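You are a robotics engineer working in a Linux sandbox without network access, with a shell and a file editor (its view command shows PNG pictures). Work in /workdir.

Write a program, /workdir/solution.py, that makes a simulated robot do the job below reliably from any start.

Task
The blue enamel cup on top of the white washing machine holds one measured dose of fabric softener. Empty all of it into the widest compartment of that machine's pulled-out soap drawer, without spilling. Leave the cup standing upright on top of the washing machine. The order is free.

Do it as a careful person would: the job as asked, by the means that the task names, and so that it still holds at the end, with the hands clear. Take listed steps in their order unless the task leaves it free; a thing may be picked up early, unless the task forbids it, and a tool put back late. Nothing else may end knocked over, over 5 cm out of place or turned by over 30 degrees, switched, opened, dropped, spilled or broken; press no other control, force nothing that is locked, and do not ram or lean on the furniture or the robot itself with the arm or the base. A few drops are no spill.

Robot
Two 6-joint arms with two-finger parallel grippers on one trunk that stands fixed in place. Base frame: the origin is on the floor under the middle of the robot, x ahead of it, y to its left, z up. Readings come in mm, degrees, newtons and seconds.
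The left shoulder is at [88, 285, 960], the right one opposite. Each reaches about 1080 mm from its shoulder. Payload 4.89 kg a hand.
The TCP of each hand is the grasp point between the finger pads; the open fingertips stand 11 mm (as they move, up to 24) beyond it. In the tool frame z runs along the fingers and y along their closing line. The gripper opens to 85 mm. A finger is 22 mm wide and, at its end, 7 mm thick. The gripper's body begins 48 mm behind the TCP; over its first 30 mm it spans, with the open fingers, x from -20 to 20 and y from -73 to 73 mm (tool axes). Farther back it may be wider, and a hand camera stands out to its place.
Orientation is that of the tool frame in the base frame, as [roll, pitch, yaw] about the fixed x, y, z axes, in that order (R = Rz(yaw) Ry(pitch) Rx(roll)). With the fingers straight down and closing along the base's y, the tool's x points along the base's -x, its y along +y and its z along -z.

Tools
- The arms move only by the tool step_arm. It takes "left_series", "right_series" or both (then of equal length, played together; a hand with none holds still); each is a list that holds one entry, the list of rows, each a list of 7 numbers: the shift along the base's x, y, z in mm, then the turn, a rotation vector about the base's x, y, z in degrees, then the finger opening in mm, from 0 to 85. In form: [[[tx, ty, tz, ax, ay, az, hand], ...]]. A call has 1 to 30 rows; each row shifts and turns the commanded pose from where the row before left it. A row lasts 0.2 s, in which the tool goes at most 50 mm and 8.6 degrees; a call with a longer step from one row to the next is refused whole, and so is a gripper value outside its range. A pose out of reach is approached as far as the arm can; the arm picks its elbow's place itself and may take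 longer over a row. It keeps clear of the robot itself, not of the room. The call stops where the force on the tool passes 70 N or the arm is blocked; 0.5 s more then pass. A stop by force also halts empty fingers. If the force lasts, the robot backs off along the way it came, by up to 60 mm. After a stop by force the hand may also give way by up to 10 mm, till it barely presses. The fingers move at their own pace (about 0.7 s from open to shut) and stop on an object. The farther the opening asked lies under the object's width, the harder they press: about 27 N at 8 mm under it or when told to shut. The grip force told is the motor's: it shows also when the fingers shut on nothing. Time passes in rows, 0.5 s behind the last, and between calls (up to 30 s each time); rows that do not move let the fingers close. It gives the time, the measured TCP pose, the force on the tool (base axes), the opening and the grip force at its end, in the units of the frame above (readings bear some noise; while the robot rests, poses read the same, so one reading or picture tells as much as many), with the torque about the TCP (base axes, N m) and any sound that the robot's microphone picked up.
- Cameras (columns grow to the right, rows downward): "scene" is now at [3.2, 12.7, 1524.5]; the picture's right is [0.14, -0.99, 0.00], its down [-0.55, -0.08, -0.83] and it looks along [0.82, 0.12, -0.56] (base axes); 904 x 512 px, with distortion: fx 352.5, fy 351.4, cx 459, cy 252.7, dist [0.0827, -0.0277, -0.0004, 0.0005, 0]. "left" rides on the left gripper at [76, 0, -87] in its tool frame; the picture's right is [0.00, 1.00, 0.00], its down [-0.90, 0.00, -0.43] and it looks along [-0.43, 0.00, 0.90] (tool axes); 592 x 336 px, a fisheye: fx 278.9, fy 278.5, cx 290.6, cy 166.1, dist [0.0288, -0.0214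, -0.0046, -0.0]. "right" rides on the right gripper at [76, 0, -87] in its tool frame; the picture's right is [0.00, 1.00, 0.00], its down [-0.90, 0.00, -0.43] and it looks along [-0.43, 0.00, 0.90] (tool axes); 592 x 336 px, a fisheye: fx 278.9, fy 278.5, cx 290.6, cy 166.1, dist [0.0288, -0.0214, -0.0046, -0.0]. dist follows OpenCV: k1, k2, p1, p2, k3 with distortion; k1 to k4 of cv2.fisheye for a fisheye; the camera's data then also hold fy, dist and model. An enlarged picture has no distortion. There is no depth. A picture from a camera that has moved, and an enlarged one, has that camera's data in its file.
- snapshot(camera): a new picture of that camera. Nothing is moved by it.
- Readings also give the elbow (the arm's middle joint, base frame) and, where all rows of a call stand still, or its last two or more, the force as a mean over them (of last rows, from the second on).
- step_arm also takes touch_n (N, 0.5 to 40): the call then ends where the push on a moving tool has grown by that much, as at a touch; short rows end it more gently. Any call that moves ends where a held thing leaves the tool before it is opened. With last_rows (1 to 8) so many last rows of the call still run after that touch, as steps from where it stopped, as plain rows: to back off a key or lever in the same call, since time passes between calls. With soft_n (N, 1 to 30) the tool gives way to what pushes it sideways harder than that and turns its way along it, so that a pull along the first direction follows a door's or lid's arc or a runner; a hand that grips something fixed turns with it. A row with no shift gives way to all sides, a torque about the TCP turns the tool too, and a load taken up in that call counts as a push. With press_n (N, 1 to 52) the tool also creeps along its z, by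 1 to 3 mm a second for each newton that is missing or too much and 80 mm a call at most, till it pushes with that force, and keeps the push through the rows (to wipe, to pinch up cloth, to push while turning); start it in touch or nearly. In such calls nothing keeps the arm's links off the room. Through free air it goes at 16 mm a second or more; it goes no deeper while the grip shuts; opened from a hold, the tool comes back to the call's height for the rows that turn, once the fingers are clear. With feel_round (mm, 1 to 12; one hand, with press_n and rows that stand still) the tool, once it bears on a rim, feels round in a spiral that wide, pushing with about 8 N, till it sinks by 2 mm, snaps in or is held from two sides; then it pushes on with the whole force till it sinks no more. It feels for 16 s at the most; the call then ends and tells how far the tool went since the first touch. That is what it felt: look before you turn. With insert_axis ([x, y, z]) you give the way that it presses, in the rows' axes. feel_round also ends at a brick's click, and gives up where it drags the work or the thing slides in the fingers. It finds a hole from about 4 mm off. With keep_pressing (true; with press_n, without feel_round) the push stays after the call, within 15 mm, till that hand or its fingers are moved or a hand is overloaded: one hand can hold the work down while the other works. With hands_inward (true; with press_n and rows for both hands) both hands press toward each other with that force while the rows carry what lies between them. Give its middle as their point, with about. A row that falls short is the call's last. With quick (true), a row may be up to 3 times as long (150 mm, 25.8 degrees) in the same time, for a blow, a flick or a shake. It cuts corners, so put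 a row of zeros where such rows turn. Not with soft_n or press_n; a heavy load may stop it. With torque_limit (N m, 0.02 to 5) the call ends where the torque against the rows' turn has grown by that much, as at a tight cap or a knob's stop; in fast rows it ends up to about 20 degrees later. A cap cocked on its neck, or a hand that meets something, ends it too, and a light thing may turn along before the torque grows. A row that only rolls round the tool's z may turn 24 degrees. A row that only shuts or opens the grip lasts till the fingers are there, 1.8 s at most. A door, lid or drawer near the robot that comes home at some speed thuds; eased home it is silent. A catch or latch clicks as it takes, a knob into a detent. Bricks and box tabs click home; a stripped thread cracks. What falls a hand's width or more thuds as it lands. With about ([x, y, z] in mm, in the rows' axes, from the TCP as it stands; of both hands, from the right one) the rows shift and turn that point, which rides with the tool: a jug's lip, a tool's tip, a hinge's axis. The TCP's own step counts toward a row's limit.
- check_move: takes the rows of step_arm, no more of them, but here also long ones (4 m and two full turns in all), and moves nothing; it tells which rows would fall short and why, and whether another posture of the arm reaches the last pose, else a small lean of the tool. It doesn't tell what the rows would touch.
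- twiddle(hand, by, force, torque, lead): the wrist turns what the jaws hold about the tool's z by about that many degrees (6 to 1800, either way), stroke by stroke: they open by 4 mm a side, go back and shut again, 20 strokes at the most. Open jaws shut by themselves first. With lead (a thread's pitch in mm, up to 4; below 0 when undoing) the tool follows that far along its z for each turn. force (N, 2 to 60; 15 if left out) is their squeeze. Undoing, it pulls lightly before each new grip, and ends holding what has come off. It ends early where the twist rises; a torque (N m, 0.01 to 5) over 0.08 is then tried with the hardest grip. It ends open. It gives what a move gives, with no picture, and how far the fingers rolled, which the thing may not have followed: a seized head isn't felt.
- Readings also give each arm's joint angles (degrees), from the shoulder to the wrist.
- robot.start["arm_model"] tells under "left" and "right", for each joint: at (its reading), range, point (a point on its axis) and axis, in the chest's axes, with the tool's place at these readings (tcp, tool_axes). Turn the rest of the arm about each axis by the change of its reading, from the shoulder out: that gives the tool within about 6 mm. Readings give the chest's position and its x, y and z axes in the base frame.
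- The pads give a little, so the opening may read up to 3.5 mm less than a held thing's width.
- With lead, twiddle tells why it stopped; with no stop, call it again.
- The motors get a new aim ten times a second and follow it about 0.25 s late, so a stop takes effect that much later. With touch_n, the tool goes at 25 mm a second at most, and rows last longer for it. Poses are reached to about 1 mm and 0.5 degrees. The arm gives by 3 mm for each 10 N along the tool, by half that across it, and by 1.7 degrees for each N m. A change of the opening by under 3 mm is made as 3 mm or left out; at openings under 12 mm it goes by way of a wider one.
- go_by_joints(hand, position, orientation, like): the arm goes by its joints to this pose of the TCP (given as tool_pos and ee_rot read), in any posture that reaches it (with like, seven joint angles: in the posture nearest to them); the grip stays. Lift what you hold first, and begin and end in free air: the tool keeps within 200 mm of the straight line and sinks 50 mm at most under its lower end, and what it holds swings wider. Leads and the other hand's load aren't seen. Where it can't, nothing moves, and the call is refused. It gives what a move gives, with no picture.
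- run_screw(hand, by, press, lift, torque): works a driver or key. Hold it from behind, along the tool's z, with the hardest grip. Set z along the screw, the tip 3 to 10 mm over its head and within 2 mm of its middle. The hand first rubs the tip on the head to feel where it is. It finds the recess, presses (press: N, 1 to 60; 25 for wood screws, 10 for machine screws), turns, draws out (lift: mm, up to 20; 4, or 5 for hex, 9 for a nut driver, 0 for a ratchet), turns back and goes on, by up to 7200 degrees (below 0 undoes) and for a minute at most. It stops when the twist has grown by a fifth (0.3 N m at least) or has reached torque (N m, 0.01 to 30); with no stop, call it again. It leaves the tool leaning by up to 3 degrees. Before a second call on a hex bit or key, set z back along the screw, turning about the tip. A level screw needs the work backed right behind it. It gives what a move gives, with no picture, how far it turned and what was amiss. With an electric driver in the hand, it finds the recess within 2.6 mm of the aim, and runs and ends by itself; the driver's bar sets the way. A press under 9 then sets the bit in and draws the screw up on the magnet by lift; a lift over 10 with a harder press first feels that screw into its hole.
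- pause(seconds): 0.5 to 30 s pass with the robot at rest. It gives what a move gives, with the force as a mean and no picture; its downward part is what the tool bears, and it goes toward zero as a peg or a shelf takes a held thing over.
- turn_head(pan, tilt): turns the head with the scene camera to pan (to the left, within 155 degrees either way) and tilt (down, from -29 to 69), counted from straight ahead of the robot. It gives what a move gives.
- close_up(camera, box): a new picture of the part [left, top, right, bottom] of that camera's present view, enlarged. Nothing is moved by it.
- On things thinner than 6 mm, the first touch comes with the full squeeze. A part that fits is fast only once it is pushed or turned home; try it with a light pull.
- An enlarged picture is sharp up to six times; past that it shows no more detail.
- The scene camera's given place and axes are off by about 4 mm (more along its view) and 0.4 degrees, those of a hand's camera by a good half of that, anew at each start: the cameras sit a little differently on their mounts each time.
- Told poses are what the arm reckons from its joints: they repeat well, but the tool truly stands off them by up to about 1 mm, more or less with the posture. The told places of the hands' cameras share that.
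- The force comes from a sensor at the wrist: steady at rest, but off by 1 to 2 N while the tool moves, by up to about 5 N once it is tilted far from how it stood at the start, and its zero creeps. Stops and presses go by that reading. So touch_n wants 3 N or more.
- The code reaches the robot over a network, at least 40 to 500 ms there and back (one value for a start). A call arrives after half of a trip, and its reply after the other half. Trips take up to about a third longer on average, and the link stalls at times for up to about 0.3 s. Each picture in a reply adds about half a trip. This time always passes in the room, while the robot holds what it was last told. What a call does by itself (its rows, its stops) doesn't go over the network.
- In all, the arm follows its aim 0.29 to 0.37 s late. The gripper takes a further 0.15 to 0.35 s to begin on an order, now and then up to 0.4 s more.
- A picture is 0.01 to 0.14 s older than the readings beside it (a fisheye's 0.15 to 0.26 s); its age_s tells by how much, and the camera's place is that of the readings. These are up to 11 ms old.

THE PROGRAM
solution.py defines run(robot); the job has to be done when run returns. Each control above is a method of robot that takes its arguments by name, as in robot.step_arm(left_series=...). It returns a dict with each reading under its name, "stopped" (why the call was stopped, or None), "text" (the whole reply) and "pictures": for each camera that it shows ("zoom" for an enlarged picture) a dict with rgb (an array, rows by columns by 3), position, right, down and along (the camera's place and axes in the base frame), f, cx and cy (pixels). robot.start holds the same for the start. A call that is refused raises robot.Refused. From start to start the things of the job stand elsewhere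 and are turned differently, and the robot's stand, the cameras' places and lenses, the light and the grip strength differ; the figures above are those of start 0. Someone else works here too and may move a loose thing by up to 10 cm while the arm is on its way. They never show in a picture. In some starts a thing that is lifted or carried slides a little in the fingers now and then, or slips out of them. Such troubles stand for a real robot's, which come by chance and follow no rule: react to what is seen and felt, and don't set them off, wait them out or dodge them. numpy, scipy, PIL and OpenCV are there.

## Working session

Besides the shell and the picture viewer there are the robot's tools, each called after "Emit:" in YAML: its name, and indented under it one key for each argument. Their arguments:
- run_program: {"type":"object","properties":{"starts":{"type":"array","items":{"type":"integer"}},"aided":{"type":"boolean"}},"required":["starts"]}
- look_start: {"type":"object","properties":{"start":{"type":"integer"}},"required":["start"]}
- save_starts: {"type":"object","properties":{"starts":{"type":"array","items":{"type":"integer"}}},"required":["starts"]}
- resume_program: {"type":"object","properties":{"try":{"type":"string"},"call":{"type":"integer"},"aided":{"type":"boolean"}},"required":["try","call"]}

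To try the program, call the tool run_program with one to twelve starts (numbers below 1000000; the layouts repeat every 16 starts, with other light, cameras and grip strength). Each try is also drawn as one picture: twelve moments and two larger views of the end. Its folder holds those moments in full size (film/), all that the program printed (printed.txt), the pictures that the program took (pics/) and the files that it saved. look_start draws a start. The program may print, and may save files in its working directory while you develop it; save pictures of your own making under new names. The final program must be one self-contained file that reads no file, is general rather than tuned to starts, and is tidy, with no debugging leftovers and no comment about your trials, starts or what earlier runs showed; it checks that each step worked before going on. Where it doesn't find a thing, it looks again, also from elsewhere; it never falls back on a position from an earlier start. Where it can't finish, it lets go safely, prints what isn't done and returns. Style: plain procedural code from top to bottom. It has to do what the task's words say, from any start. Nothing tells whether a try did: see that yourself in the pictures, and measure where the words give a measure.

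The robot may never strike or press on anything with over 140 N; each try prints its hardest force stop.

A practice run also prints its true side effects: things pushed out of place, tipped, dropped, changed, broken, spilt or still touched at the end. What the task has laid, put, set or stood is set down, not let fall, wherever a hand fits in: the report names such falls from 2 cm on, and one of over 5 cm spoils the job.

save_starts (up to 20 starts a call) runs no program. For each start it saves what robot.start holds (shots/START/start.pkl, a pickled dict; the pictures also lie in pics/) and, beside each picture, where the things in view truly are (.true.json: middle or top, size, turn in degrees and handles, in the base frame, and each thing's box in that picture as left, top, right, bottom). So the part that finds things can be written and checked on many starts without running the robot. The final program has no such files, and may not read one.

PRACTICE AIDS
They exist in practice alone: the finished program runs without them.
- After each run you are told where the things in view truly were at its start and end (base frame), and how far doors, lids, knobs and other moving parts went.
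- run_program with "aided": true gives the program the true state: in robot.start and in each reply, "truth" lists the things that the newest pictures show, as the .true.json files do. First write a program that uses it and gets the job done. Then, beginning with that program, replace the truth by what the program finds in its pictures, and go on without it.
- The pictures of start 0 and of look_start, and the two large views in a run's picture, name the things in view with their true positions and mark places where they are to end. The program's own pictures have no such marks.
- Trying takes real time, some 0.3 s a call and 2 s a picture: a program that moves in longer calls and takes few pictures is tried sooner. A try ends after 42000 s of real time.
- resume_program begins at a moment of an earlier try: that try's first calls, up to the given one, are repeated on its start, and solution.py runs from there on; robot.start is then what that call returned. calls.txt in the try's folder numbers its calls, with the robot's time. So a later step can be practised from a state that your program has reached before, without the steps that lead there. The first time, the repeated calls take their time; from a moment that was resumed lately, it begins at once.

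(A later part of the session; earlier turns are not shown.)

Emit:
run_program:
  starts: [60,63,65,66,67,68,71,73,74,75,76,77]
  aided: true

```text
start 60: the program ran to its end; ended at 115 s after 65 calls; force stops 0; side effects: none; picture: runs/015_start60/film.png
truly, at the start (base frame, mm): enamel cup middle [1025.0, 91.0, 890.0], turned 97.0 degrees; washing machine soap drawer middle [701.0, 2.0, 770.0], slid to 200.0 (shut 0.0, open 200.0); washing machine top top [1114.0, 152.0, 850.0], turned -45.0 degrees; wool scarf middle [765.0, 483.0, 853.0], its own corners [[542.0, 382.0, 853.0], [652.0, 268.0, 853.0], [982.0, 585.0, 853.0], [872.0, 699.0, 853.0]], 100% lying open; tumble dryer power button middle [561.0, 278.0, 760.0], slid to -0.0 (shut 0.0, open 2.0); tumble dryer start button middle [635.0, 204.0, 760.0], slid to -0.0 (shut 0.0, open 2.0); tumble dryer program dial middle [446.0, 382.0, 776.0], turned to 0.0 degrees (shut 0.0, open 315.0); face cloth middle [511.0, 622.0, 853.0], its own corners [[329.0, 608.0, 853.0], [517.0, 445.0, 853.0], [685.0, 634.0, 853.0], [496.0, 797.0, 853.0]], 100% lying open
truly, at the end (base frame, mm): enamel cup middle [992.0, 79.0, 890.0], turned 88.0 degrees; washing machine soap drawer middle [701.0, 2.0, 770.0], slid to 200.0 (shut 0.0, open 200.0); washing machine top top [1114.0, 152.0, 850.0], turned -45.0 degrees; face cloth middle [511.0, 622.0, 853.0], its own corners [[329.0, 608.0, 853.0], [517.0, 445.0, 853.0], [685.0, 634.0, 853.0], [496.0, 797.0, 853.0]], 100% lying open; tumble dryer program dial middle [446.0, 382.0, 776.0], turned to 0.0 degrees (shut 0.0, open 315.0); tumble dryer water tank middle [375.0, 570.0, 768.0], slid to 0.0 (shut 0.0, open 200.0); hand towel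 middle [670.0, -702.0, 1094.0], its own corners [[763.0, -595.0, 977.0], [565.0, -782.0, 981.0], [580.0, -803.0, 978.0], [778.0, -617.0, 982.0]], 15% lying open
truly, parts that move: washing machine soap drawer slides from 0 (shut) to 200 (open) mm: 200 at the start, 200 to 200 on the way, 200 at the end; tumble dryer power button slides from 0 (shut) to 2 (open) mm: -0 at the start, -0 to -0 on the way, -0 at the end; tumble dryer start button slides from 0 (shut) to 2 (open) mm: -0 at the start, -0 to -0 on the way, -0 at the end; tumble dryer program dial turns from 0 (shut) to 315 (open) degrees: 0 at the start, 0 to 0 on the way, 0 at the end; tumble dryer water tank slides from 0 (shut) to 200 (open) mm: 0 at the start, 0 to 0 on the way, 0 at the end; washing machine program dial turns from 0 (shut) to 315 (open) degrees: 0 at the start, 0 to 0 on the way, 0 at the end; washing machine power button slides from 0 (shut) to 2 (open) mm: -0 at the start, -0 to -0 on the way, -0 at the end; washing machine tap turns from 0 (shut) to 90 (open) degrees: 0 at the start, 0 to 0 on the way, 0 at the end
Done: the softener is in the widest compartment and the cup stands on the machine.

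start 63: the program ran to its end; ended at 99 s after 49 calls; force stops 0; side effects: none; picture: runs/015_start63/film.png
truly, at the start (base frame, mm): enamel cup middle [922.0, 100.0, 890.0], turned 177.0 degrees; washing machine soap drawer middle [666.0, 37.0, 770.0], slid to 200.0 (shut 0.0, open 200.0); washing machine top top [1078.0, 187.0, 850.0], turned -45.0 degrees; tumble dryer power button middle [526.0, 314.0, 760.0], slid to -0.0 (shut 0.0, open 2.0); tumble dryer start button middle [600.0, 239.0, 760.0], slid to -0.0 (shut 0.0, open 2.0); tumble dryer program dial middle [411.0, 418.0, 776.0], turned to 0.0 degrees (shut 0.0, open 315.0); wool scarf middle [730.0, 518.0, 853.0], its own corners [[507.0, 418.0, 853.0], [617.0, 304.0, 853.0], [947.0, 620.0, 853.0], [837.0, 735.0, 853.0]], 100% lying open
truly, at the end (base frame, mm): enamel cup middle [926.0, 104.0, 890.0], turned 173.0 degrees; washing machine soap drawer middle [666.0, 37.0, 770.0], slid to 200.0 (shut 0.0, open 200.0); washing machine top top [1078.0, 187.0, 850.0], turned -45.0 degrees; hand towel middle [635.0, -667.0, 1094.0], its own corners [[728.0, -560.0, 977.0], [530.0, -747.0, 981.0], [545.0, -768.0, 978.0], [743.0, -582.0, 982.0]], 15% lying open; face cloth middle [476.0, 658.0, 853.0], its own corners [[293.0, 644.0, 853.0], [482.0, 480.0, 853.0], [649.0, 669.0, 853.0], [461.0, 833.0, 853.0]], 100% lying open; tumble dryer program dial middle [411.0, 418.0, 776.0], turned to 0.0 degrees (shut 0.0, open 315.0)
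truly, parts that move: washing machine soap drawer slides from 0 (shut) to 200 (open) mm: 200 at the start, 200 to 200 on the way, 200 at the end; tumble dryer power button slides from 0 (shut) to 2 (open) mm: -0 at the start, -0 to -0 on the way, -0 at the end; tumble dryer start button slides from 0 (shut) to 2 (open) mm: -0 at the start, -0 to -0 on the way, -0 at the end; tumble dryer program dial turns from 0 (shut) to 315 (open) degrees: 0 at the start, 0 to 0 on the way, 0 at the end; washing machine program dial turns from 0 (shut) to 315 (open) degrees: 0 at the start, 0 to 0 on the way, 0 at the end; washing machine power button slides from 0 (shut) to 2 (open) mm: -0 at the start, -0 to -0 on the way, -0 at the end; washing machine start button slides from 0 (shut) to 2 (open) mm: -0 at the start, -0 to -0 on the way, -0 at the end
Done: the softener is in the widest compartment and the cup stands on the machine.

start 65: the program ran to its end; ended at 101 s after 44 calls; force stops 0; side effects: none; picture: runs/015_start65/film.png
truly, at the start (base frame, mm): enamel cup middle [968.0, 217.0, 890.0], turned -167.0 degrees; washing machine soap drawer middle [701.0, 2.0, 770.0], slid to 200.0 (shut 0.0, open 200.0); washing machine top top [1114.0, 152.0, 850.0], turned -45.0 degrees; tumble dryer program dial middle [446.0, 382.0, 776.0], turned to 0.0 degrees (shut 0.0, open 315.0); tumble dryer power button middle [561.0, 278.0, 760.0], slid to -0.0 (shut 0.0, open 2.0); tumble dryer start button middle [635.0, 204.0, 760.0], slid to -0.0 (shut 0.0, open 2.0); face cloth middle [511.0, 622.0, 853.0], its own corners [[329.0, 608.0, 853.0], [517.0, 445.0, 853.0], [685.0, 634.0, 853.0], [496.0, 797.0, 853.0]], 100% lying open
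truly, at the end (base frame, mm): enamel cup middle [974.0, 211.0, 890.0], turned -157.0 degrees; washing machine soap drawer middle [701.0, 2.0, 770.0], slid to 200.0 (shut 0.0, open 200.0); washing machine top top [1114.0, 152.0, 850.0], turned -45.0 degrees; face cloth middle [511.0, 622.0, 853.0], its own corners [[329.0, 608.0, 853.0], [517.0, 445.0, 853.0], [685.0, 634.0, 853.0], [496.0, 797.0, 853.0]], 100% lying open; tumble dryer program dial middle [446.0, 382.0, 776.0], turned to 0.0 degrees (shut 0.0, open 315.0); tumble dryer water tank middle [375.0, 570.0, 768.0], slid to 0.0 (shut 0.0, open 200.0); hand towel middle [670.0, -702.0, 1094.0], its own corners [[763.0, -595.0, 977.0], [565.0, -782.0, 981.0], [580.0, -803.0, 978.0], [778.0, -617.0, 982.0]], 15% lying open
truly, parts that move: washing machine soap drawer slides from 0 (shut) to 200 (open) mm: 200 at the start, 200 to 200 on the way, 200 at the end; tumble dryer program dial turns from 0 (shut) to 315 (open) degrees: 0 at the start, 0 to 0 on the way, 0 at the end; tumble dryer power button slides from 0 (shut) to 2 (open) mm: -0 at the start, -0 to -0 on the way, -0 at the end; tumble dryer start button slides from 0 (shut) to 2 (open) mm: -0 at the start, -0 to -0 on the way, -0 at the end; tumble dryer water tank slides from 0 (shut) to 200 (open) mm: 0 at the start, 0 to 0 on the way, 0 at the end; washing machine program dial turns from 0 (shut) to 315 (open) degrees: 0 at the start, 0 to 0 on the way, 0 at the end; washing machine power button slides from 0 (shut) to 2 (open) mm: -0 at the start, -0 to -0 on the way, -0 at the end; washer isolator switch turns from -8 (shut) to 8 (open) degrees: 8 at the start, 8 to 8 on the way, 8 at the end
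Done: the softener is in the widest compartment and the cup stands on the machine.

start 66: the program ran to its end; ended at 83 s after 47 calls; force stops 0; side effects: none; picture: runs/015_start66/film.png
truly, at the start (base frame, mm): enamel cup middle [837.0, 115.0, 890.0], turned 90.0 degrees; washing machine soap drawer middle [666.0, 37.0, 770.0], slid to 200.0 (shut 0.0, open 200.0); washing machine top top [1078.0, 187.0, 850.0], turned -45.0 degrees; tumble dryer power button middle [526.0, 314.0, 760.0], slid to -0.0 (shut 0.0, open 2.0); tumble dryer start button middle [600.0, 239.0, 760.0], slid to -0.0 (shut 0.0, open 2.0); wool scarf middle [730.0, 518.0, 853.0], its own corners [[507.0, 418.0, 853.0], [617.0, 304.0, 853.0], [947.0, 620.0, 853.0], [837.0, 735.0, 853.0]], 100% lying open; tumble dryer program dial middle [411.0, 418.0, 776.0], turned to 0.0 degrees (shut 0.0, open 315.0)
truly, at the end (base frame, mm): enamel cup middle [839.0, 110.0, 890.0], turned 86.0 degrees; washing machine soap drawer middle [666.0, 37.0, 770.0], slid to 200.0 (shut 0.0, open 200.0); washing machine top top [1078.0, 187.0, 850.0], turned -45.0 degrees; face cloth middle [476.0, 658.0, 853.0], its own corners [[293.0, 644.0, 853.0], [482.0, 480.0, 853.0], [649.0, 669.0, 853.0], [461.0, 833.0, 853.0]], 100% lying open; hand towel middle [635.0, -667.0, 1094.0], its own corners [[728.0, -560.0, 977.0], [530.0, -747.0, 981.0], [545.0, -768.0, 978.0], [743.0, -582.0, 982.0]], 15% lying open; tumble dryer program dial middle [411.0, 418.0, 776.0], turned to 0.0 degrees (shut 0.0, open 315.0)
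truly, parts that move: washing machine soap drawer slides from 0 (shut) to 200 (open) mm: 200 at the start, 200 to 200 on the way, 200 at the end; tumble dryer power button slides from 0 (shut) to 2 (open) mm: -0 at the start, -0 to -0 on the way, -0 at the end; tumble dryer start button slides from 0 (shut) to 2 (open) mm: -0 at the start, -0 to -0 on the way, -0 at the end; tumble dryer program dial turns from 0 (shut) to 315 (open) degrees: 0 at the start, 0 to 0 on the way, 0 at the end; washing machine program dial turns from 0 (shut) to 315 (open) degrees: 0 at the start, 0 to 0 on the way, 0 at the end; washing machine power button slides from 0 (shut) to 2 (open) mm: -0 at the start, -0 to -0 on the way, -0 at the end; washing machine start button slides from 0 (shut) to 2 (open) mm: -0 at the start, -0 to -0 on the way, -0 at the end; spray bottle trigger turns from 0 (shut) to 20 (open) degrees: -0 at the start, -0 to -0 on the way, -0 at the end
Done: the softener is in the widest compartment and the cup stands on the machine.

start 67: the program ran to its end; ended at 142 s after 70 calls; force stops 0; side effects: none; picture: runs/015_start67/film.png
truly, at the start (base frame, mm): enamel cup middle [841.0, 141.0, 890.0], turned -168.0 degrees; washing machine soap drawer middle [666.0, 37.0, 770.0], slid to 200.0 (shut 0.0, open 200.0); washing machine top top [1078.0, 187.0, 850.0], turned -45.0 degrees; tumble dryer power button middle [526.0, 314.0, 760.0], slid to -0.0 (shut 0.0, open 2.0); tumble dryer program dial middle [411.0, 418.0, 776.0], turned to 0.0 degrees (shut 0.0, open 315.0); wool scarf middle [730.0, 518.0, 853.0], its own corners [[507.0, 418.0, 853.0], [617.0, 304.0, 853.0], [947.0, 620.0, 853.0], [837.0, 735.0, 853.0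]], 100% lying open; tumble dryer start button middle [600.0, 239.0, 760.0], slid to -0.0 (shut 0.0, open 2.0); face cloth middle [476.0, 658.0, 853.0], its own corners [[293.0, 644.0, 853.0], [482.0, 480.0, 853.0], [649.0, 669.0, 853.0], [461.0, 833.0, 853.0]], 100% lying open
truly, at the end (base frame, mm): enamel cup middle [793.0, 136.0, 890.0], turned -176.0 degrees; washing machine soap drawer middle [666.0, 37.0, 770.0], slid to 200.0 (shut 0.0, open 200.0); washing machine top top [1078.0, 187.0, 850.0], turned -45.0 degrees; hand towel middle [635.0, -667.0, 1094.0], its own corners [[728.0, -560.0, 977.0], [530.0, -747.0, 981.0], [545.0, -768.0, 978.0], [743.0, -582.0, 982.0]], 15% lying open; face cloth middle [476.0, 658.0, 853.0], its own corners [[293.0, 644.0, 853.0], [482.0, 480.0, 853.0], [649.0, 669.0, 853.0], [461.0, 833.0, 853.0]], 100% lying open; tumble dryer program dial middle [411.0, 418.0, 776.0], turned to 0.0 degrees (shut 0.0, open 315.0)
truly, parts that move: washing machine soap drawer slides from 0 (shut) to 200 (open) mm: 200 at the start, 200 to 200 on the way, 200 at the end; tumble dryer power button slides from 0 (shut) to 2 (open) mm: -0 at the start, -0 to -0 on the way, -0 at the end; tumble dryer program dial turns from 0 (shut) to 315 (open) degrees: 0 at the start, 0 to 0 on the way, 0 at the end; tumble dryer start button slides from 0 (shut) to 2 (open) mm: -0 at the start, -0 to -0 on the way, -0 at the end; washing machine program dial turns from 0 (shut) to 315 (open) degrees: 0 at the start, 0 to 0 on the way, 0 at the end; washing machine power button slides from 0 (shut) to 2 (open) mm: -0 at the start, -0 to -0 on the way, -0 at the end; washing machine start button slides from 0 (shut) to 2 (open) mm: -0 at the start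, -0 to -0 on the way, -0 at the end
Done: the softener is in the widest compartment and the cup stands on the machine.

start 68: the program ran to its end; ended at 104 s after 46 calls; force stops 0; side effects: none; picture: runs/015_start68/film.png
truly, at the start (base frame, mm): enamel cup middle [941.0, 179.0, 890.0], turned 32.0 degrees; washing machine soap drawer middle [772.0, 2.0, 770.0], slid to 200.0 (shut 0.0, open 200.0); washing machine top top [1184.0, 152.0, 850.0], turned -45.0 degrees; tumble dryer program dial middle [516.0, 382.0, 776.0], turned to 0.0 degrees (shut 0.0, open 315.0); tumble dryer power button middle [632.0, 279.0, 760.0], slid to -0.0 (shut 0.0, open 2.0); wool scarf middle [836.0, 483.0, 853.0], its own corners [[613.0, 383.0, 853.0], [723.0, 269.0, 853.0], [1053.0, 586.0, 853.0], [943.0, 700.0, 853.0]], 100% lying open; tumble dryer start button middle [706.0, 204.0, 760.0], slid to -0.0 (shut 0.0, open 2.0); face cloth middle [581.0, 623.0, 853.0], its own corners [[399.0, 609.0, 853.0], [588.0, 445.0, 853.0], [755.0, 634.0, 853.0], [567.0, 797.0, 853.0]], 100% lying open
truly, at the end (base frame, mm): enamel cup middle [941.0, 179.0, 890.0], turned 32.0 degrees; washing machine soap drawer middle [772.0, 2.0, 770.0], slid to 200.0 (shut 0.0, open 200.0); washing machine top top [1184.0, 152.0, 850.0], turned -45.0 degrees; face cloth middle [581.0, 623.0, 853.0], its own corners [[399.0, 609.0, 853.0], [588.0, 445.0, 853.0], [755.0, 634.0, 853.0], [567.0, 797.0, 853.0]], 100% lying open; tumble dryer water tank middle [445.0, 571.0, 768.0], slid to 0.0 (shut 0.0, open 200.0); tumble dryer program dial middle [516.0, 382.0, 776.0], turned to 0.0 degrees (shut 0.0, open 315.0)
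truly, parts that move: washing machine soap drawer slides from 0 (shut) to 200 (open) mm: 200 at the start, 200 to 200 on the way, 200 at the end; tumble dryer program dial turns from 0 (shut) to 315 (open) degrees: 0 at the start, 0 to 0 on the way, 0 at the end; tumble dryer power button slides from 0 (shut) to 2 (open) mm: -0 at the start, -0 to -0 on the way, -0 at the end; tumble dryer start button slides from 0 (shut) to 2 (open) mm: -0 at the start, -0 to -0 on the way, -0 at the end; tumble dryer water tank slides from 0 (shut) to 200 (open) mm: 0 at the start, 0 to 0 on the way, 0 at the end; washing machine program dial turns from 0 (shut) to 315 (open) degrees: 0 at the start, 0 to 0 on the way, 0 at the end; washing machine power button slides from 0 (shut) to 2 (open) mm: -0 at the start, -0 to -0 on the way, -0 at the end
Done: the softener is in the widest compartment and the cup stands on the machine.

start 71: the program ran to its end; ended at 94 s after 46 calls; force stops 0; side effects: none; picture: runs/015_start71/film.png
truly, at the start (base frame, mm): enamel cup middle [1013.0, 280.0, 890.0], turned 101.0 degrees; washing machine soap drawer middle [772.0, 2.0, 770.0], slid to 200.0 (shut 0.0, open 200.0); washing machine top top [1184.0, 152.0, 850.0], turned -45.0 degrees; face cloth middle [582.0, 622.0, 853.0], its own corners [[400.0, 608.0, 853.0], [588.0, 445.0, 853.0], [755.0, 634.0, 853.0], [567.0, 797.0, 853.0]], 100% lying open; tumble dryer program dial middle [517.0, 382.0, 776.0], turned to 0.0 degrees (shut 0.0, open 315.0); wool scarf middle [836.0, 483.0, 853.0], its own corners [[613.0, 382.0, 853.0], [723.0, 268.0, 853.0], [1053.0, 585.0, 853.0], [943.0, 699.0, 853.0]], 100% lying open
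truly, at the end (base frame, mm): enamel cup middle [1014.0, 281.0, 890.0], turned 98.0 degrees; washing machine soap drawer middle [772.0, 2.0, 770.0], slid to 200.0 (shut 0.0, open 200.0); washing machine top top [1184.0, 152.0, 850.0], turned -45.0 degrees; face cloth middle [582.0, 622.0, 853.0], its own corners [[400.0, 608.0, 853.0], [588.0, 445.0, 853.0], [755.0, 634.0, 853.0], [567.0, 797.0, 853.0]], 100% lying open; tumble dryer water tank middle [445.0, 570.0, 768.0], slid to 0.0 (shut 0.0, open 200.0); tumble dryer program dial middle [517.0, 382.0, 776.0], turned to 0.0 degrees (shut 0.0, open 315.0)
truly, parts that move: washing machine soap drawer slides from 0 (shut) to 200 (open) mm: 200 at the start, 200 to 200 on the way, 200 at the end; tumble dryer program dial turns from 0 (shut) to 315 (open) degrees: 0 at the start, 0 to 0 on the way, 0 at the end; tumble dryer water tank slides from 0 (shut) to 200 (open) mm: 0 at the start, 0 to 0 on the way, 0 at the end; washing machine program dial turns from 0 (shut) to 315 (open) degrees: 0 at the start, 0 to 0 on the way, 0 at the end; tumble dryer start button slides from 0 (shut) to 2 (open) mm: -0 at the start, -0 to -0 on the way, -0 at the end; tumble dryer power button slides from 0 (shut) to 2 (open) mm: -0 at the start, -0 to -0 on the way, -0 at the end; washing machine power button slides from 0 (shut) to 2 (open) mm: -0 at the start, -0 to -0 on the way, -0 at the end; washer isolator switch turns from -8 (shut) to 8 (open) degrees: 8 at the start, 8 to 8 on the way, 8 at the end
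Done: the softener is in the widest compartment and the cup stands on the machine.

start 73: the program ran to its end; ended at 97 s after 48 calls; force stops 0; side effects: none; picture: runs/015_start73/film.png
truly, at the start (base frame, mm): enamel cup middle [848.0, 112.0, 890.0], turned 171.0 degrees; washing machine soap drawer middle [701.0, 2.0, 770.0], slid to 200.0 (shut 0.0, open 200.0); washing machine top top [1114.0, 152.0, 850.0], turned -45.0 degrees; tumble dryer program dial middle [446.0, 382.0, 776.0], turned to 0.0 degrees (shut 0.0, open 315.0); tumble dryer power button middle [561.0, 278.0, 760.0], slid to -0.0 (shut 0.0, open 2.0); tumble dryer start button middle [635.0, 204.0, 760.0], slid to -0.0 (shut 0.0, open 2.0); wool scarf middle [765.0, 483.0, 853.0], its own corners [[542.0, 382.0, 853.0], [652.0, 268.0, 853.0], [982.0, 585.0, 853.0], [872.0, 699.0, 853.0]], 100% lying open; face cloth middle [511.0, 622.0, 853.0], its own corners [[329.0, 608.0, 853.0], [517.0, 445.0, 853.0], [685.0, 634.0, 853.0], [496.0, 797.0, 853.0]], 100% lying open
truly, at the end (base frame, mm): enamel cup middle [848.0, 112.0, 890.0], turned 170.0 degrees; washing machine soap drawer middle [701.0, 2.0, 770.0], slid to 200.0 (shut 0.0, open 200.0); washing machine top top [1114.0, 152.0, 850.0], turned -45.0 degrees; face cloth middle [511.0, 622.0, 853.0], its own corners [[329.0, 608.0, 853.0], [517.0, 445.0, 853.0], [685.0, 634.0, 853.0], [496.0, 797.0, 853.0]], 100% lying open; tumble dryer program dial middle [446.0, 382.0, 776.0], turned to 0.0 degrees (shut 0.0, open 315.0); tumble dryer water tank middle [375.0, 570.0, 768.0], slid to 0.0 (shut 0.0, open 200.0); hand towel middle [670.0, -702.0, 1094.0], its own corners [[763.0, -595.0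, 977.0], [565.0, -782.0, 981.0], [580.0, -803.0, 978.0], [778.0, -617.0, 982.0]], 15% lying open
truly, parts that move: washing machine soap drawer slides from 0 (shut) to 200 (open) mm: 200 at the start, 200 to 200 on the way, 200 at the end; tumble dryer program dial turns from 0 (shut) to 315 (open) degrees: 0 at the start, 0 to 0 on the way, 0 at the end; tumble dryer power button slides from 0 (shut) to 2 (open) mm: -0 at the start, -0 to -0 on the way, -0 at the end; tumble dryer start button slides from 0 (shut) to 2 (open) mm: -0 at the start, -0 to -0 on the way, -0 at the end; tumble dryer water tank slides from 0 (shut) to 200 (open) mm: 0 at the start, 0 to 0 on the way, 0 at the end; washing machine program dial turns from 0 (shut) to 315 (open) degrees: 0 at the start, 0 to 0 on the way, 0 at the end; washing machine power button slides from 0 (shut) to 2 (open) mm: -0 at the start, -0 to -0 on the way, -0 at the end; washing machine start button slides from 0 (shut) to 2 (open) mm: -0 at the start, -0 to -0 on the way, -0 at the end
Done: the softener is in the widest compartment and the cup stands on the machine.

start 74: the program ran to its end; ended at 155 s after 66 calls; force stops 0; side effects: none; picture: runs/015_start74/film.png
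truly, at the start (base frame, mm): enamel cup middle [988.0, -24.0, 890.0], turned 149.0 degrees; washing machine soap drawer middle [701.0, 2.0, 770.0], slid to 200.0 (shut 0.0, open 200.0); washing machine top top [1114.0, 152.0, 850.0], turned -45.0 degrees; wool scarf middle [765.0, 483.0, 853.0], its own corners [[542.0, 382.0, 853.0], [652.0, 268.0, 853.0], [982.0, 585.0, 853.0], [872.0, 699.0, 853.0]], 100% lying open; tumble dryer program dial middle [446.0, 382.0, 776.0], turned to 0.0 degrees (shut 0.0, open 315.0); tumble dryer power button middle [561.0, 278.0, 760.0], slid to -0.0 (shut 0.0, open 2.0); face cloth middle [511.0, 622.0, 853.0], its own corners [[329.0, 608.0, 853.0], [517.0, 445.0, 853.0], [685.0, 634.0, 853.0], [496.0, 797.0, 853.0]], 100% lying open; tumble dryer start button middle [635.0, 204.0, 760.0], slid to -0.0 (shut 0.0, open 2.0)
truly, at the end (base frame, mm): enamel cup middle [989.0, -29.0, 890.0], turned 146.0 degrees; washing machine soap drawer middle [701.0, 2.0, 770.0], slid to 200.0 (shut 0.0, open 200.0); washing machine top top [1114.0, 152.0, 850.0], turned -45.0 degrees; face cloth middle [511.0, 622.0, 853.0], its own corners [[329.0, 608.0, 853.0], [517.0, 445.0, 853.0], [685.0, 634.0, 853.0], [496.0, 797.0, 853.0]], 100% lying open; tumble dryer program dial middle [446.0, 382.0, 776.0], turned to 0.0 degrees (shut 0.0, open 315.0); tumble dryer water tank middle [375.0, 570.0, 768.0], slid to 0.0 (shut 0.0, open 200.0); hand towel middle [670.0, -702.0, 1094.0], its own corners [[763.0, -595.0, 977.0], [565.0, -782.0, 981.0], [580.0, -803.0, 978.0], [778.0, -617.0, 982.0]], 15% lying open
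truly, parts that move: washing machine soap drawer slides from 0 (shut) to 200 (open) mm: 200 at the start, 200 to 200 on the way, 200 at the end; tumble dryer program dial turns from 0 (shut) to 315 (open) degrees: 0 at the start, 0 to 0 on the way, 0 at the end; tumble dryer power button slides from 0 (shut) to 2 (open) mm: -0 at the start, -0 to -0 on the way, -0 at the end; tumble dryer start button slides from 0 (shut) to 2 (open) mm: -0 at the start, -0 to -0 on the way, -0 at the end; tumble dryer water tank slides from 0 (shut) to 200 (open) mm: 0 at the start, 0 to 0 on the way, 0 at the end; washing machine program dial turns from 0 (shut) to 315 (open) degrees: 0 at the start, 0 to 0 on the way, 0 at the end; washing machine power button slides from 0 (shut) to 2 (open) mm: -0 at the start, -0 to -0 on the way, -0 at the end; washing machine start button slides from 0 (shut) to 2 (open) mm: -0 at the start, -0 to -0 on the way, -0 at the end
Done: the softener is in the widest compartment and the cup stands on the machine.

start 75: the program ran to its end; ended at 88 s after 46 calls; force stops 0; side effects: none; picture: runs/015_start75/film.png
truly, at the start (base frame, mm): enamel cup middle [903.0, 296.0, 890.0], turned -37.0 degrees; washing machine soap drawer middle [701.0, 73.0, 770.0], slid to 200.0 (shut 0.0, open 200.0); washing machine top top [1114.0, 223.0, 850.0], turned -45.0 degrees; face cloth middle [511.0, 693.0, 853.0], its own corners [[329.0, 679.0, 853.0], [517.0, 516.0, 853.0], [685.0, 705.0, 853.0], [496.0, 868.0, 853.0]], 100% lying open; wool scarf middle [765.0, 554.0, 853.0], its own corners [[542.0, 453.0, 853.0], [652.0, 339.0, 853.0], [982.0, 656.0, 853.0], [872.0, 770.0, 853.0]], 100% lying open; tumble dryer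 program dial middle [446.0, 453.0, 776.0], turned to 0.0 degrees (shut 0.0, open 315.0); tumble dryer power button middle [561.0, 349.0, 760.0], slid to -0.0 (shut 0.0, open 2.0); tumble dryer water tank middle [375.0, 641.0, 768.0], slid to 0.0 (shut 0.0, open 200.0); tumble dryer start button middle [635.0, 275.0, 760.0], slid to -0.0 (shut 0.0, open 2.0)
truly, at the end (base frame, mm): enamel cup middle [903.0, 294.0, 890.0], turned -37.0 degrees; washing machine soap drawer middle [701.0, 73.0, 770.0], slid to 200.0 (shut 0.0, open 200.0); washing machine top top [1114.0, 223.0, 850.0], turned -45.0 degrees; hand towel middle [670.0, -632.0, 1094.0], its own corners [[763.0, -525.0, 977.0], [565.0, -711.0, 981.0], [580.0, -732.0, 978.0], [778.0, -547.0, 982.0]], 15% lying open; face cloth middle [511.0, 693.0, 853.0], its own corners [[329.0, 679.0, 853.0], [517.0, 516.0, 853.0], [685.0, 705.0, 853.0], [496.0, 868.0, 853.0]], 100% lying open; tumble dryer program dial middle [446.0, 453.0, 776.0], turned to 0.0 degrees (shut 0.0, open 315.0)
truly, parts that move: washing machine soap drawer slides from 0 (shut) to 200 (open) mm: 200 at the start, 200 to 200 on the way, 200 at the end; tumble dryer program dial turns from 0 (shut) to 315 (open) degrees: 0 at the start, 0 to 0 on the way, 0 at the end; tumble dryer power button slides from 0 (shut) to 2 (open) mm: -0 at the start, -0 to -0 on the way, -0 at the end; tumble dryer water tank slides from 0 (shut) to 200 (open) mm: 0 at the start, 0 to 0 on the way, 0 at the end; tumble dryer start button slides from 0 (shut) to 2 (open) mm: -0 at the start, -0 to -0 on the way, -0 at the end; washing machine program dial turns from 0 (shut) to 315 (open) degrees: 0 at the start, 0 to 0 on the way, 0 at the end; washer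 isolator switch turns from -8 (shut) to 8 (open) degrees: 8 at the start, 8 to 8 on the way, 8 at the end
Done: the softener is in the widest compartment and the cup stands on the machine.

start 76: the program ran to its end; ended at 132 s after 70 calls; force stops 0; side effects: none; picture: runs/015_start76/film.png
truly, at the start (base frame, mm): enamel cup middle [1024.0, 91.0, 890.0], turned 97.0 degrees; washing machine soap drawer middle [701.0, 2.0, 770.0], slid to 200.0 (shut 0.0, open 200.0); tumble dryer power button middle [561.0, 279.0, 760.0], slid to -0.0 (shut 0.0, open 2.0); tumble dryer program dial middle [446.0, 382.0, 776.0], turned to 0.0 degrees (shut 0.0, open 315.0); tumble dryer start button middle [635.0, 204.0, 760.0], slid to -0.0 (shut 0.0, open 2.0)
truly, at the end (base frame, mm): enamel cup middle [918.0, 73.0, 890.0], turned 52.0 degrees; washing machine soap drawer middle [701.0, 2.0, 770.0], slid to 200.0 (shut 0.0, open 200.0); washing machine top top [1114.0, 152.0, 850.0], turned -45.0 degrees; face cloth middle [511.0, 623.0, 853.0], its own corners [[329.0, 609.0, 853.0], [517.0, 445.0, 853.0], [684.0, 634.0, 853.0], [496.0, 797.0, 853.0]], 100% lying open; tumble dryer program dial middle [446.0, 382.0, 776.0], turned to 0.0 degrees (shut 0.0, open 315.0); tumble dryer water tank middle [374.0, 570.0, 768.0], slid to 0.0 (shut 0.0, open 200.0); hand towel middle [670.0, -702.0, 1094.0], its own corners [[764.0, -595.0, 977.0], [565.0, -782.0, 981.0], [581.0, -803.0, 978.0], [779.0, -617.0, 982.0]], 15% lying open
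truly, parts that move: washing machine soap drawer slides from 0 (shut) to 200 (open) mm: 200 at the start, 200 to 200 on the way, 200 at the end; tumble dryer power button slides from 0 (shut) to 2 (open) mm: -0 at the start, -0 to -0 on the way, -0 at the end; tumble dryer program dial turns from 0 (shut) to 315 (open) degrees: 0 at the start, 0 to 0 on the way, 0 at the end; tumble dryer start button slides from 0 (shut) to 2 (open) mm: -0 at the start, -0 to -0 on the way, -0 at the end; tumble dryer water tank slides from 0 (shut) to 200 (open) mm: 0 at the start, 0 to 0 on the way, 0 at the end; washing machine program dial turns from 0 (shut) to 315 (open) degrees: 0 at the start, 0 to 0 on the way, 0 at the end; washing machine power button slides from 0 (shut) to 2 (open) mm: -0 at the start, -0 to -0 on the way, -0 at the end; washing machine tap turns from 0 (shut) to 90 (open) degrees: 0 at the start, 0 to 0 on the way, 0 at the end
Done: the softener is in the widest compartment and the cup stands on the machine.

start 77: the program ran to its end; ended at 127 s after 72 calls; force stops 0; side effects: none; picture: runs/015_start77/film.png
truly, at the start (base frame, mm): enamel cup middle [992.0, -8.0, 890.0], turned 26.0 degrees; washing machine soap drawer middle [701.0, 2.0, 770.0], slid to 200.0 (shut 0.0, open 200.0); washing machine top top [1114.0, 152.0, 850.0], turned -45.0 degrees; tumble dryer program dial middle [446.0, 382.0, 776.0], turned to 0.0 degrees (shut 0.0, open 315.0)
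truly, at the end (base frame, mm): enamel cup middle [991.0, -5.0, 890.0], turned 32.0 degrees; washing machine soap drawer middle [701.0, 2.0, 770.0], slid to 200.0 (shut 0.0, open 200.0); washing machine top top [1114.0, 152.0, 850.0], turned -45.0 degrees; face cloth middle [511.0, 622.0, 853.0], its own corners [[329.0, 608.0, 853.0], [517.0, 445.0, 853.0], [685.0, 634.0, 853.0], [496.0, 797.0, 853.0]], 100% lying open; tumble dryer program dial middle [446.0, 382.0, 776.0], turned to 0.0 degrees (shut 0.0, open 315.0); tumble dryer water tank middle [375.0, 570.0, 768.0], slid to 0.0 (shut 0.0, open 200.0); hand towel middle [670.0, -702.0, 1094.0], its own corners [[763.0, -595.0, 977.0], [565.0, -782.0, 981.0], [580.0, -803.0, 978.0], [778.0, -617.0, 982.0]], 15% lying open
truly, parts that move: washing machine soap drawer slides from 0 (shut) to 200 (open) mm: 200 at the start, 200 to 200 on the way, 200 at the end; tumble dryer program dial turns from 0 (shut) to 315 (open) degrees: 0 at the start, 0 to 0 on the way, 0 at the end; tumble dryer water tank slides from 0 (shut) to 200 (open) mm: 0 at the start, 0 to 0 on the way, 0 at the end; washing machine program dial turns from 0 (shut) to 315 (open) degrees: 0 at the start, 0 to 0 on the way, 0 at the end; tumble dryer start button slides from 0 (shut) to 2 (open) mm: -0 at the start, -0 to -0 on the way, -0 at the end; tumble dryer power button slides from 0 (shut) to 2 (open) mm: -0 at the start, -0 to -0 on the way, -0 at the end; washing machine power button slides from 0 (shut) to 2 (open) mm: -0 at the start, -0 to -0 on the way, -0 at the end; washing machine start button slides from 0 (shut) to 2 (open) mm: -0 at the start, -0 to -0 on the way, -0 at the end
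Done: the softener is in the widest compartment and the cup stands on the machine.
```

```bash
cd /workdir; cat > dev/brief.py <<'E'
import sys,re
for d in sys.argv[1:]:
    print('==',d)
    last=None;tr=''
    for l in open(d+'/log.txt'):
        l=l.rstrip()
        if 'truth' in l:
            m=re.search(r"'centre': (\[.*?\]).*'yaw': ([-\d.]+), 'tilt': ([-\d.]+)",l);tr=' T%s y%s t%s'%(m.group(1).replace('.0',''),m.group(2)[:-2],m.group(3)) if m else l;continue
        if 'machine [' in l or 'measure_drawer' in l or 'take_cup True' in l or 'approach_cup True' in l: continue
        if 'standing' in l:
            if float(l.split()[-1])<0.7: print(l.strip(),tr)
            tr='';continue
        if 'check_hold' in l:
            g=[float(x) for x in re.search(r'grip \[(.*?)\]',l).group(1).split()]
            if last is None or max(abs(a-b) for a,b in zip(g,last))>3.5 or 'False' in l or float(re.search(r'share ([\d.]+)',l).group(1))<0.52 or int(re.search(r'tilt (\d+)',l).group(1))>90: print(re.sub(' +',' ',l),tr)
            last=g;tr='';continue
        if 'changed by as much' in l: l=l[:22]+' touch '+l[l.index('got')+3:]
        print(re.sub(' +',' ',l)[:230])
E
python dev/brief.py runs/015_start{60,67,74,76,77}
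```

```text
== runs/015_start60
 roughness 3.2
 20.9 find_cup [1035.6 72.9] 93 740 bottle [1211.2 168.6 850. ]
 20.9 choose_plan left appr -145 [-145. -20. 0. 16.]
 36.6 check_hold True open 80.4 38.0 grip [-1.2 0.6 62.8 42. ] share 0.73 tilt 1 foot [1026.4 71.7 851. ]  T[1024, 90, 890] y97 t0
 39.5 check_hold False open 80.0 37.9 grip [-5.7 0.2 82.2 41.8] share 0.74 tilt 0 foot [1029. 69.6 851.3]  T[1026, 87, 890] y101 t0
 39.5 pour_out False
 39.5 bring_back False
 39.5 put_down [1.2, 1.1, 3.8]
 50.6 find_cup [1037.9 69.9] 96 750 bottle [1211.2 168.6 850. ]
 50.6 choose_plan left appr -150 [-150. -20. 0. 16.]
 66.7 check_hold True open 79.2 37.8 grip [-0.9 1. 63.2 41.8] share 0.75 tilt 0 foot [1028.3 68. 850.5]  T[1026, 87, 890] y101 t0
 75.0 check_hold True open 79.2 37.5 grip [ 4.3 0.6 64. 49.7] share 0.62 tilt 6 foot [711.9 55.5 870.1]  T[733, 56, 906] y-1 t6
 87.0 check_hold True open 79.2 38.1 grip [ 3.6 1.1 64. 54.2] share 0.66 tilt 108 foot [733.1 67.4 895. ]  T[699, 41, 897] y-98 t108
 94.6 pour_out True
 101.3 check_hold False open 80.0 37.8 grip [-2. 0. 81.4 55. ] share 0.75 tilt 1 foot [990.6 60.9 852.4]  T[992, 79, 890] y88 t0
 101.3 bring_back False
 101.3 put_down [0.7, 0.2, 1.7]
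 roughness 44.7
 110.2 softener_arrived True
== runs/015_start67
 roughness 3.0
 21.6 find_cup [861.1 140.5] -168 64 bottle [1067. 96. 850.]
 21.6 choose_plan right appr -165 [-180. 0. 90. 6.]
 42.5 check_hold True open 81.2 31.0 grip [-0.8 -0.3 62. 41.6] share 0.58 tilt 0 foot [858.9 145.1 850.9]  T[841, 141, 890] y-168 t0
 49.6 move right FALSE stopped in row 6 (right hand): the held thing left the tool; the commanded pose is now the measured one [-107.5 -15.9 0.6] [ -0. 0.7 -25.2] [-1.5, 0.7, -0.7] []
 49.6 check_hold False open 60.3 0.1 grip [-0.4 0.1 62.1 42. ] share 0.56 tilt 1 foot [720.3 121.8 869.5] 
 49.6 pour_out False
 60.4 find_cup [814.2 134.7] -165 63 bottle [1067. 96. 850.]
 60.4 choose_plan right appr -165 [-180. 0. 90. 6.]
 103.7 check_hold True open 79.9 30.0 grip [-1. 0.4 63.9 43.8] share 0.62 tilt 108 foot [685.5 121.2 887.1]  T[656, 88, 891] y-114 t108
 114.3 pour_out True
 118.4 bring_back True
 122.1 move right FALS touch [-0.7 0.1 -9.6] [-0.1 -0. 0.1] [-0.3, 0.9, -0.3] []
 122.1 put_down [-0.3, 0.9, -0.3]
 roughness 30.4
 136.7 softener_arrived True
== runs/015_start74
 roughness 4.6
 24.4 find_cup [997.5 -30.8] 150 86 bottle [1113.3 161.2 850. ]
 24.4 choose_plan left appr -170 [-170. -20. 0. 16.]
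 49.6 check_hold True open 81.2 32.1 grip [-3.2 -4. 65.3 36.1] share 0.54 tilt 6 foot [1001.2 -28.9 847.2]  T[988, -25, 890] y149 t0
 52.5 pour_out False
 52.5 bring_back True
 56.9 move left FALSE touch [-0.1 0. -5.3] [-0. -0.1 -0. ] [0.0, -0.8, -2.3] []
 56.9 put_down [0.0, -0.8, -2.3]
 69.7 find_cup [1000.7 -36.1] 147 129 bottle [1113.3 161.2 850. ]
 69.7 choose_plan left appr -165 [-165. -20. 0. 16.]
 93.7 check_hold True open 81.2 32.7 grip [-1.3 1.4 65.5 42.1] share 0.54 tilt 1 foot [1007.8 -39.7 849.1]  T[991, -29, 890] y147 t0
 110.0 check_hold True open 81.2 32.8 grip [-1.8 -0.2 65.5 41.7] share 0.44 tilt 42 foot [750.7 76.3 880.6]  T[743, 66, 924] y5 t42
 118.2 check_hold True open 81.2 32.9 grip [-1.1 -0.5 65.7 41. ] share 0.56 tilt 111 foot [731.2 65.9 902. ]  T[694, 43, 906] y-117 t110
 127.1 check_hold True open 81.2 33.1 grip [-2.5 0. 65.8 41.8] share 0.50 tilt 2 foot [710.2 55.8 869.8]  T[730, 61, 910] y10 t1
 127.1 pour_out True
 134.0 bring_back True
 138.5 move left FALSE touch [-0.4 0.2 -6.9] [-0.2 -0.1 0.1] [-0.1, -0.4, -1.6] []
 138.5 put_down [-0.1, -0.4, -1.6]
 roughness 21.3
 148.4 softener_arrived True
== runs/015_start76
 roughness 4.1
 20.7 find_cup [1012.4 72.4] 90 557 bottle [1195.9 164.8 850. ]
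 20.7 choose_plan left appr -155 [-155. -20. 0. 16.]
 32.4 choose_plan left appr -155 [-155. -20. 0. 16.]
 46.9 check_hold True open 79.5 35.6 grip [-0.8 0.2 62.8 41.8] share 0.71 tilt 1 foot [1026.5 72.7 850.2]  T[1024, 91, 890] y97 t0
 51.8 check_hold False open 80.1 35.8 grip [-5.2 0.7 80.8 43.4] share 0.75 tilt 3 foot [909.7 59.7 853.3]  T[919, 76, 891] y60 t1
 51.8 pour_out False
 51.8 bring_back False
 51.8 put_down [1.8, 0.3, 1.2]
 62.0 find_cup [897.3 60.2] 57 450 bottle [1195.9 164.8 850. ]
 62.0 choose_plan right appr -35 [-65. 0. 45. 16.]
 77.8 check_hold True open 81.3 35.6 grip [-0.5 0.3 63.4 42.3] share 0.79 tilt 1 foot [909. 59.9 850.3]  T[919, 75, 890] y60 t0
 97.0 check_hold True open 81.3 36.1 grip [ 0. 0.2 64.1 42.1] share 0.69 tilt 110 foot [721.3 85.2 901.2]  T[709, 48, 880] y-37 t110
 104.8 pour_out True
 109.2 bring_back True
 112.8 move right FALS touch [-0.3 0.1 -8.2] [-0.1 -0. 0.2] [1.8, -4.3, 0.9] []
 112.8 put_down [1.8, -4.3, 0.9]
 roughness 25.5
 126.8 softener_arrived True
== runs/015_start77
 roughness 1.7
 19.7 find_cup [975.5 -18.9] 24 23 bottle [1224.3 188.4 850. ]
 19.7 choose_plan left appr -35 [-65. -20. 0. 16.]
 35.2 check_hold True open 81.3 24.0 grip [ 0.1 1.4 63.5 41.1] share 0.78 tilt 2 foot [974.9 -15.8 849.8]  T[992, -8, 890] y26 t0
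 44.0 check_hold False open 81.3 23.4 grip [-4.5 1.6 82.9 42.4] share 0.75 tilt 2 foot [706.4 51.7 850.7]  T[710, 32, 888] y-83 t1
 44.0 pour_out False
 49.6 check_hold False open 81.3 23.8 grip [-6.2 0.3 83.2 40.6] share 0.83 tilt 2 foot [974.9 -14.9 869.9]  T[993, -5, 908] y32 t3
 49.6 bring_back False
 52.8 move left FALSE touch [ 0.7 -0.4 -10.1] [0. 0.1 0.1] [3.2, -3.7, 4.3] []
 52.8 check_hold False open 81.3 24.1 grip [-6.6 0.3 83.5 40.7] share 0.84 tilt 1 foot [974.9 -14.5 852.9]  T[993, -5, 891] y32 t3
 52.8 put_down [3.2, -3.7, 4.3]
 62.9 find_cup [977.1 -17.8] 30 51 bottle [1224.3 188.4 850. ]
 62.9 choose_plan left appr -35 [-65. -20. 0. 16.]
 78.6 check_hold True open 81.3 24.1 grip [-1.1 0.8 64.1 41. ] share 0.79 tilt 1 foot [975.8 -15.4 849.9]  T[991, -6, 890] y33 t0
 98.4 check_hold True open 81.3 23.6 grip [-0.9 0.3 66.3 41.5] share 0.69 tilt 112 foot [734.4 64.8 901.3]  T[710, 35, 880] y-57 t110
 106.1 pour_out True
 111.8 bring_back True
 115.2 move left FALSE touch [-0.5 -0.2 -8.6] [ 0.1 -0. -0. ] [3.8, -3.9, 5.1] []
 115.2 put_down [3.8, -3.9, 5.1]
 roughness 32.8
 123.0 softener_arrived True
```

```bash
cd /workdir; ls; ls runs | tail -30; wc -l dev/final.py
```

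```text
dev
pics
runs
shots
solution.py
start0
010_start46
011_start48
011_start50
011_start52
011_start54
011_start56
011_start57
012_start58
012_start72
013_start58
014_start59
014_start60
014_start61
014_start62
014_start64
014_start65
014_start69
014_start70
015_start60
015_start63
015_start65
015_start66
015_start67
015_start68
015_start71
015_start73
015_start74
015_start75
015_start76
015_start77
811 dev/final.py
```

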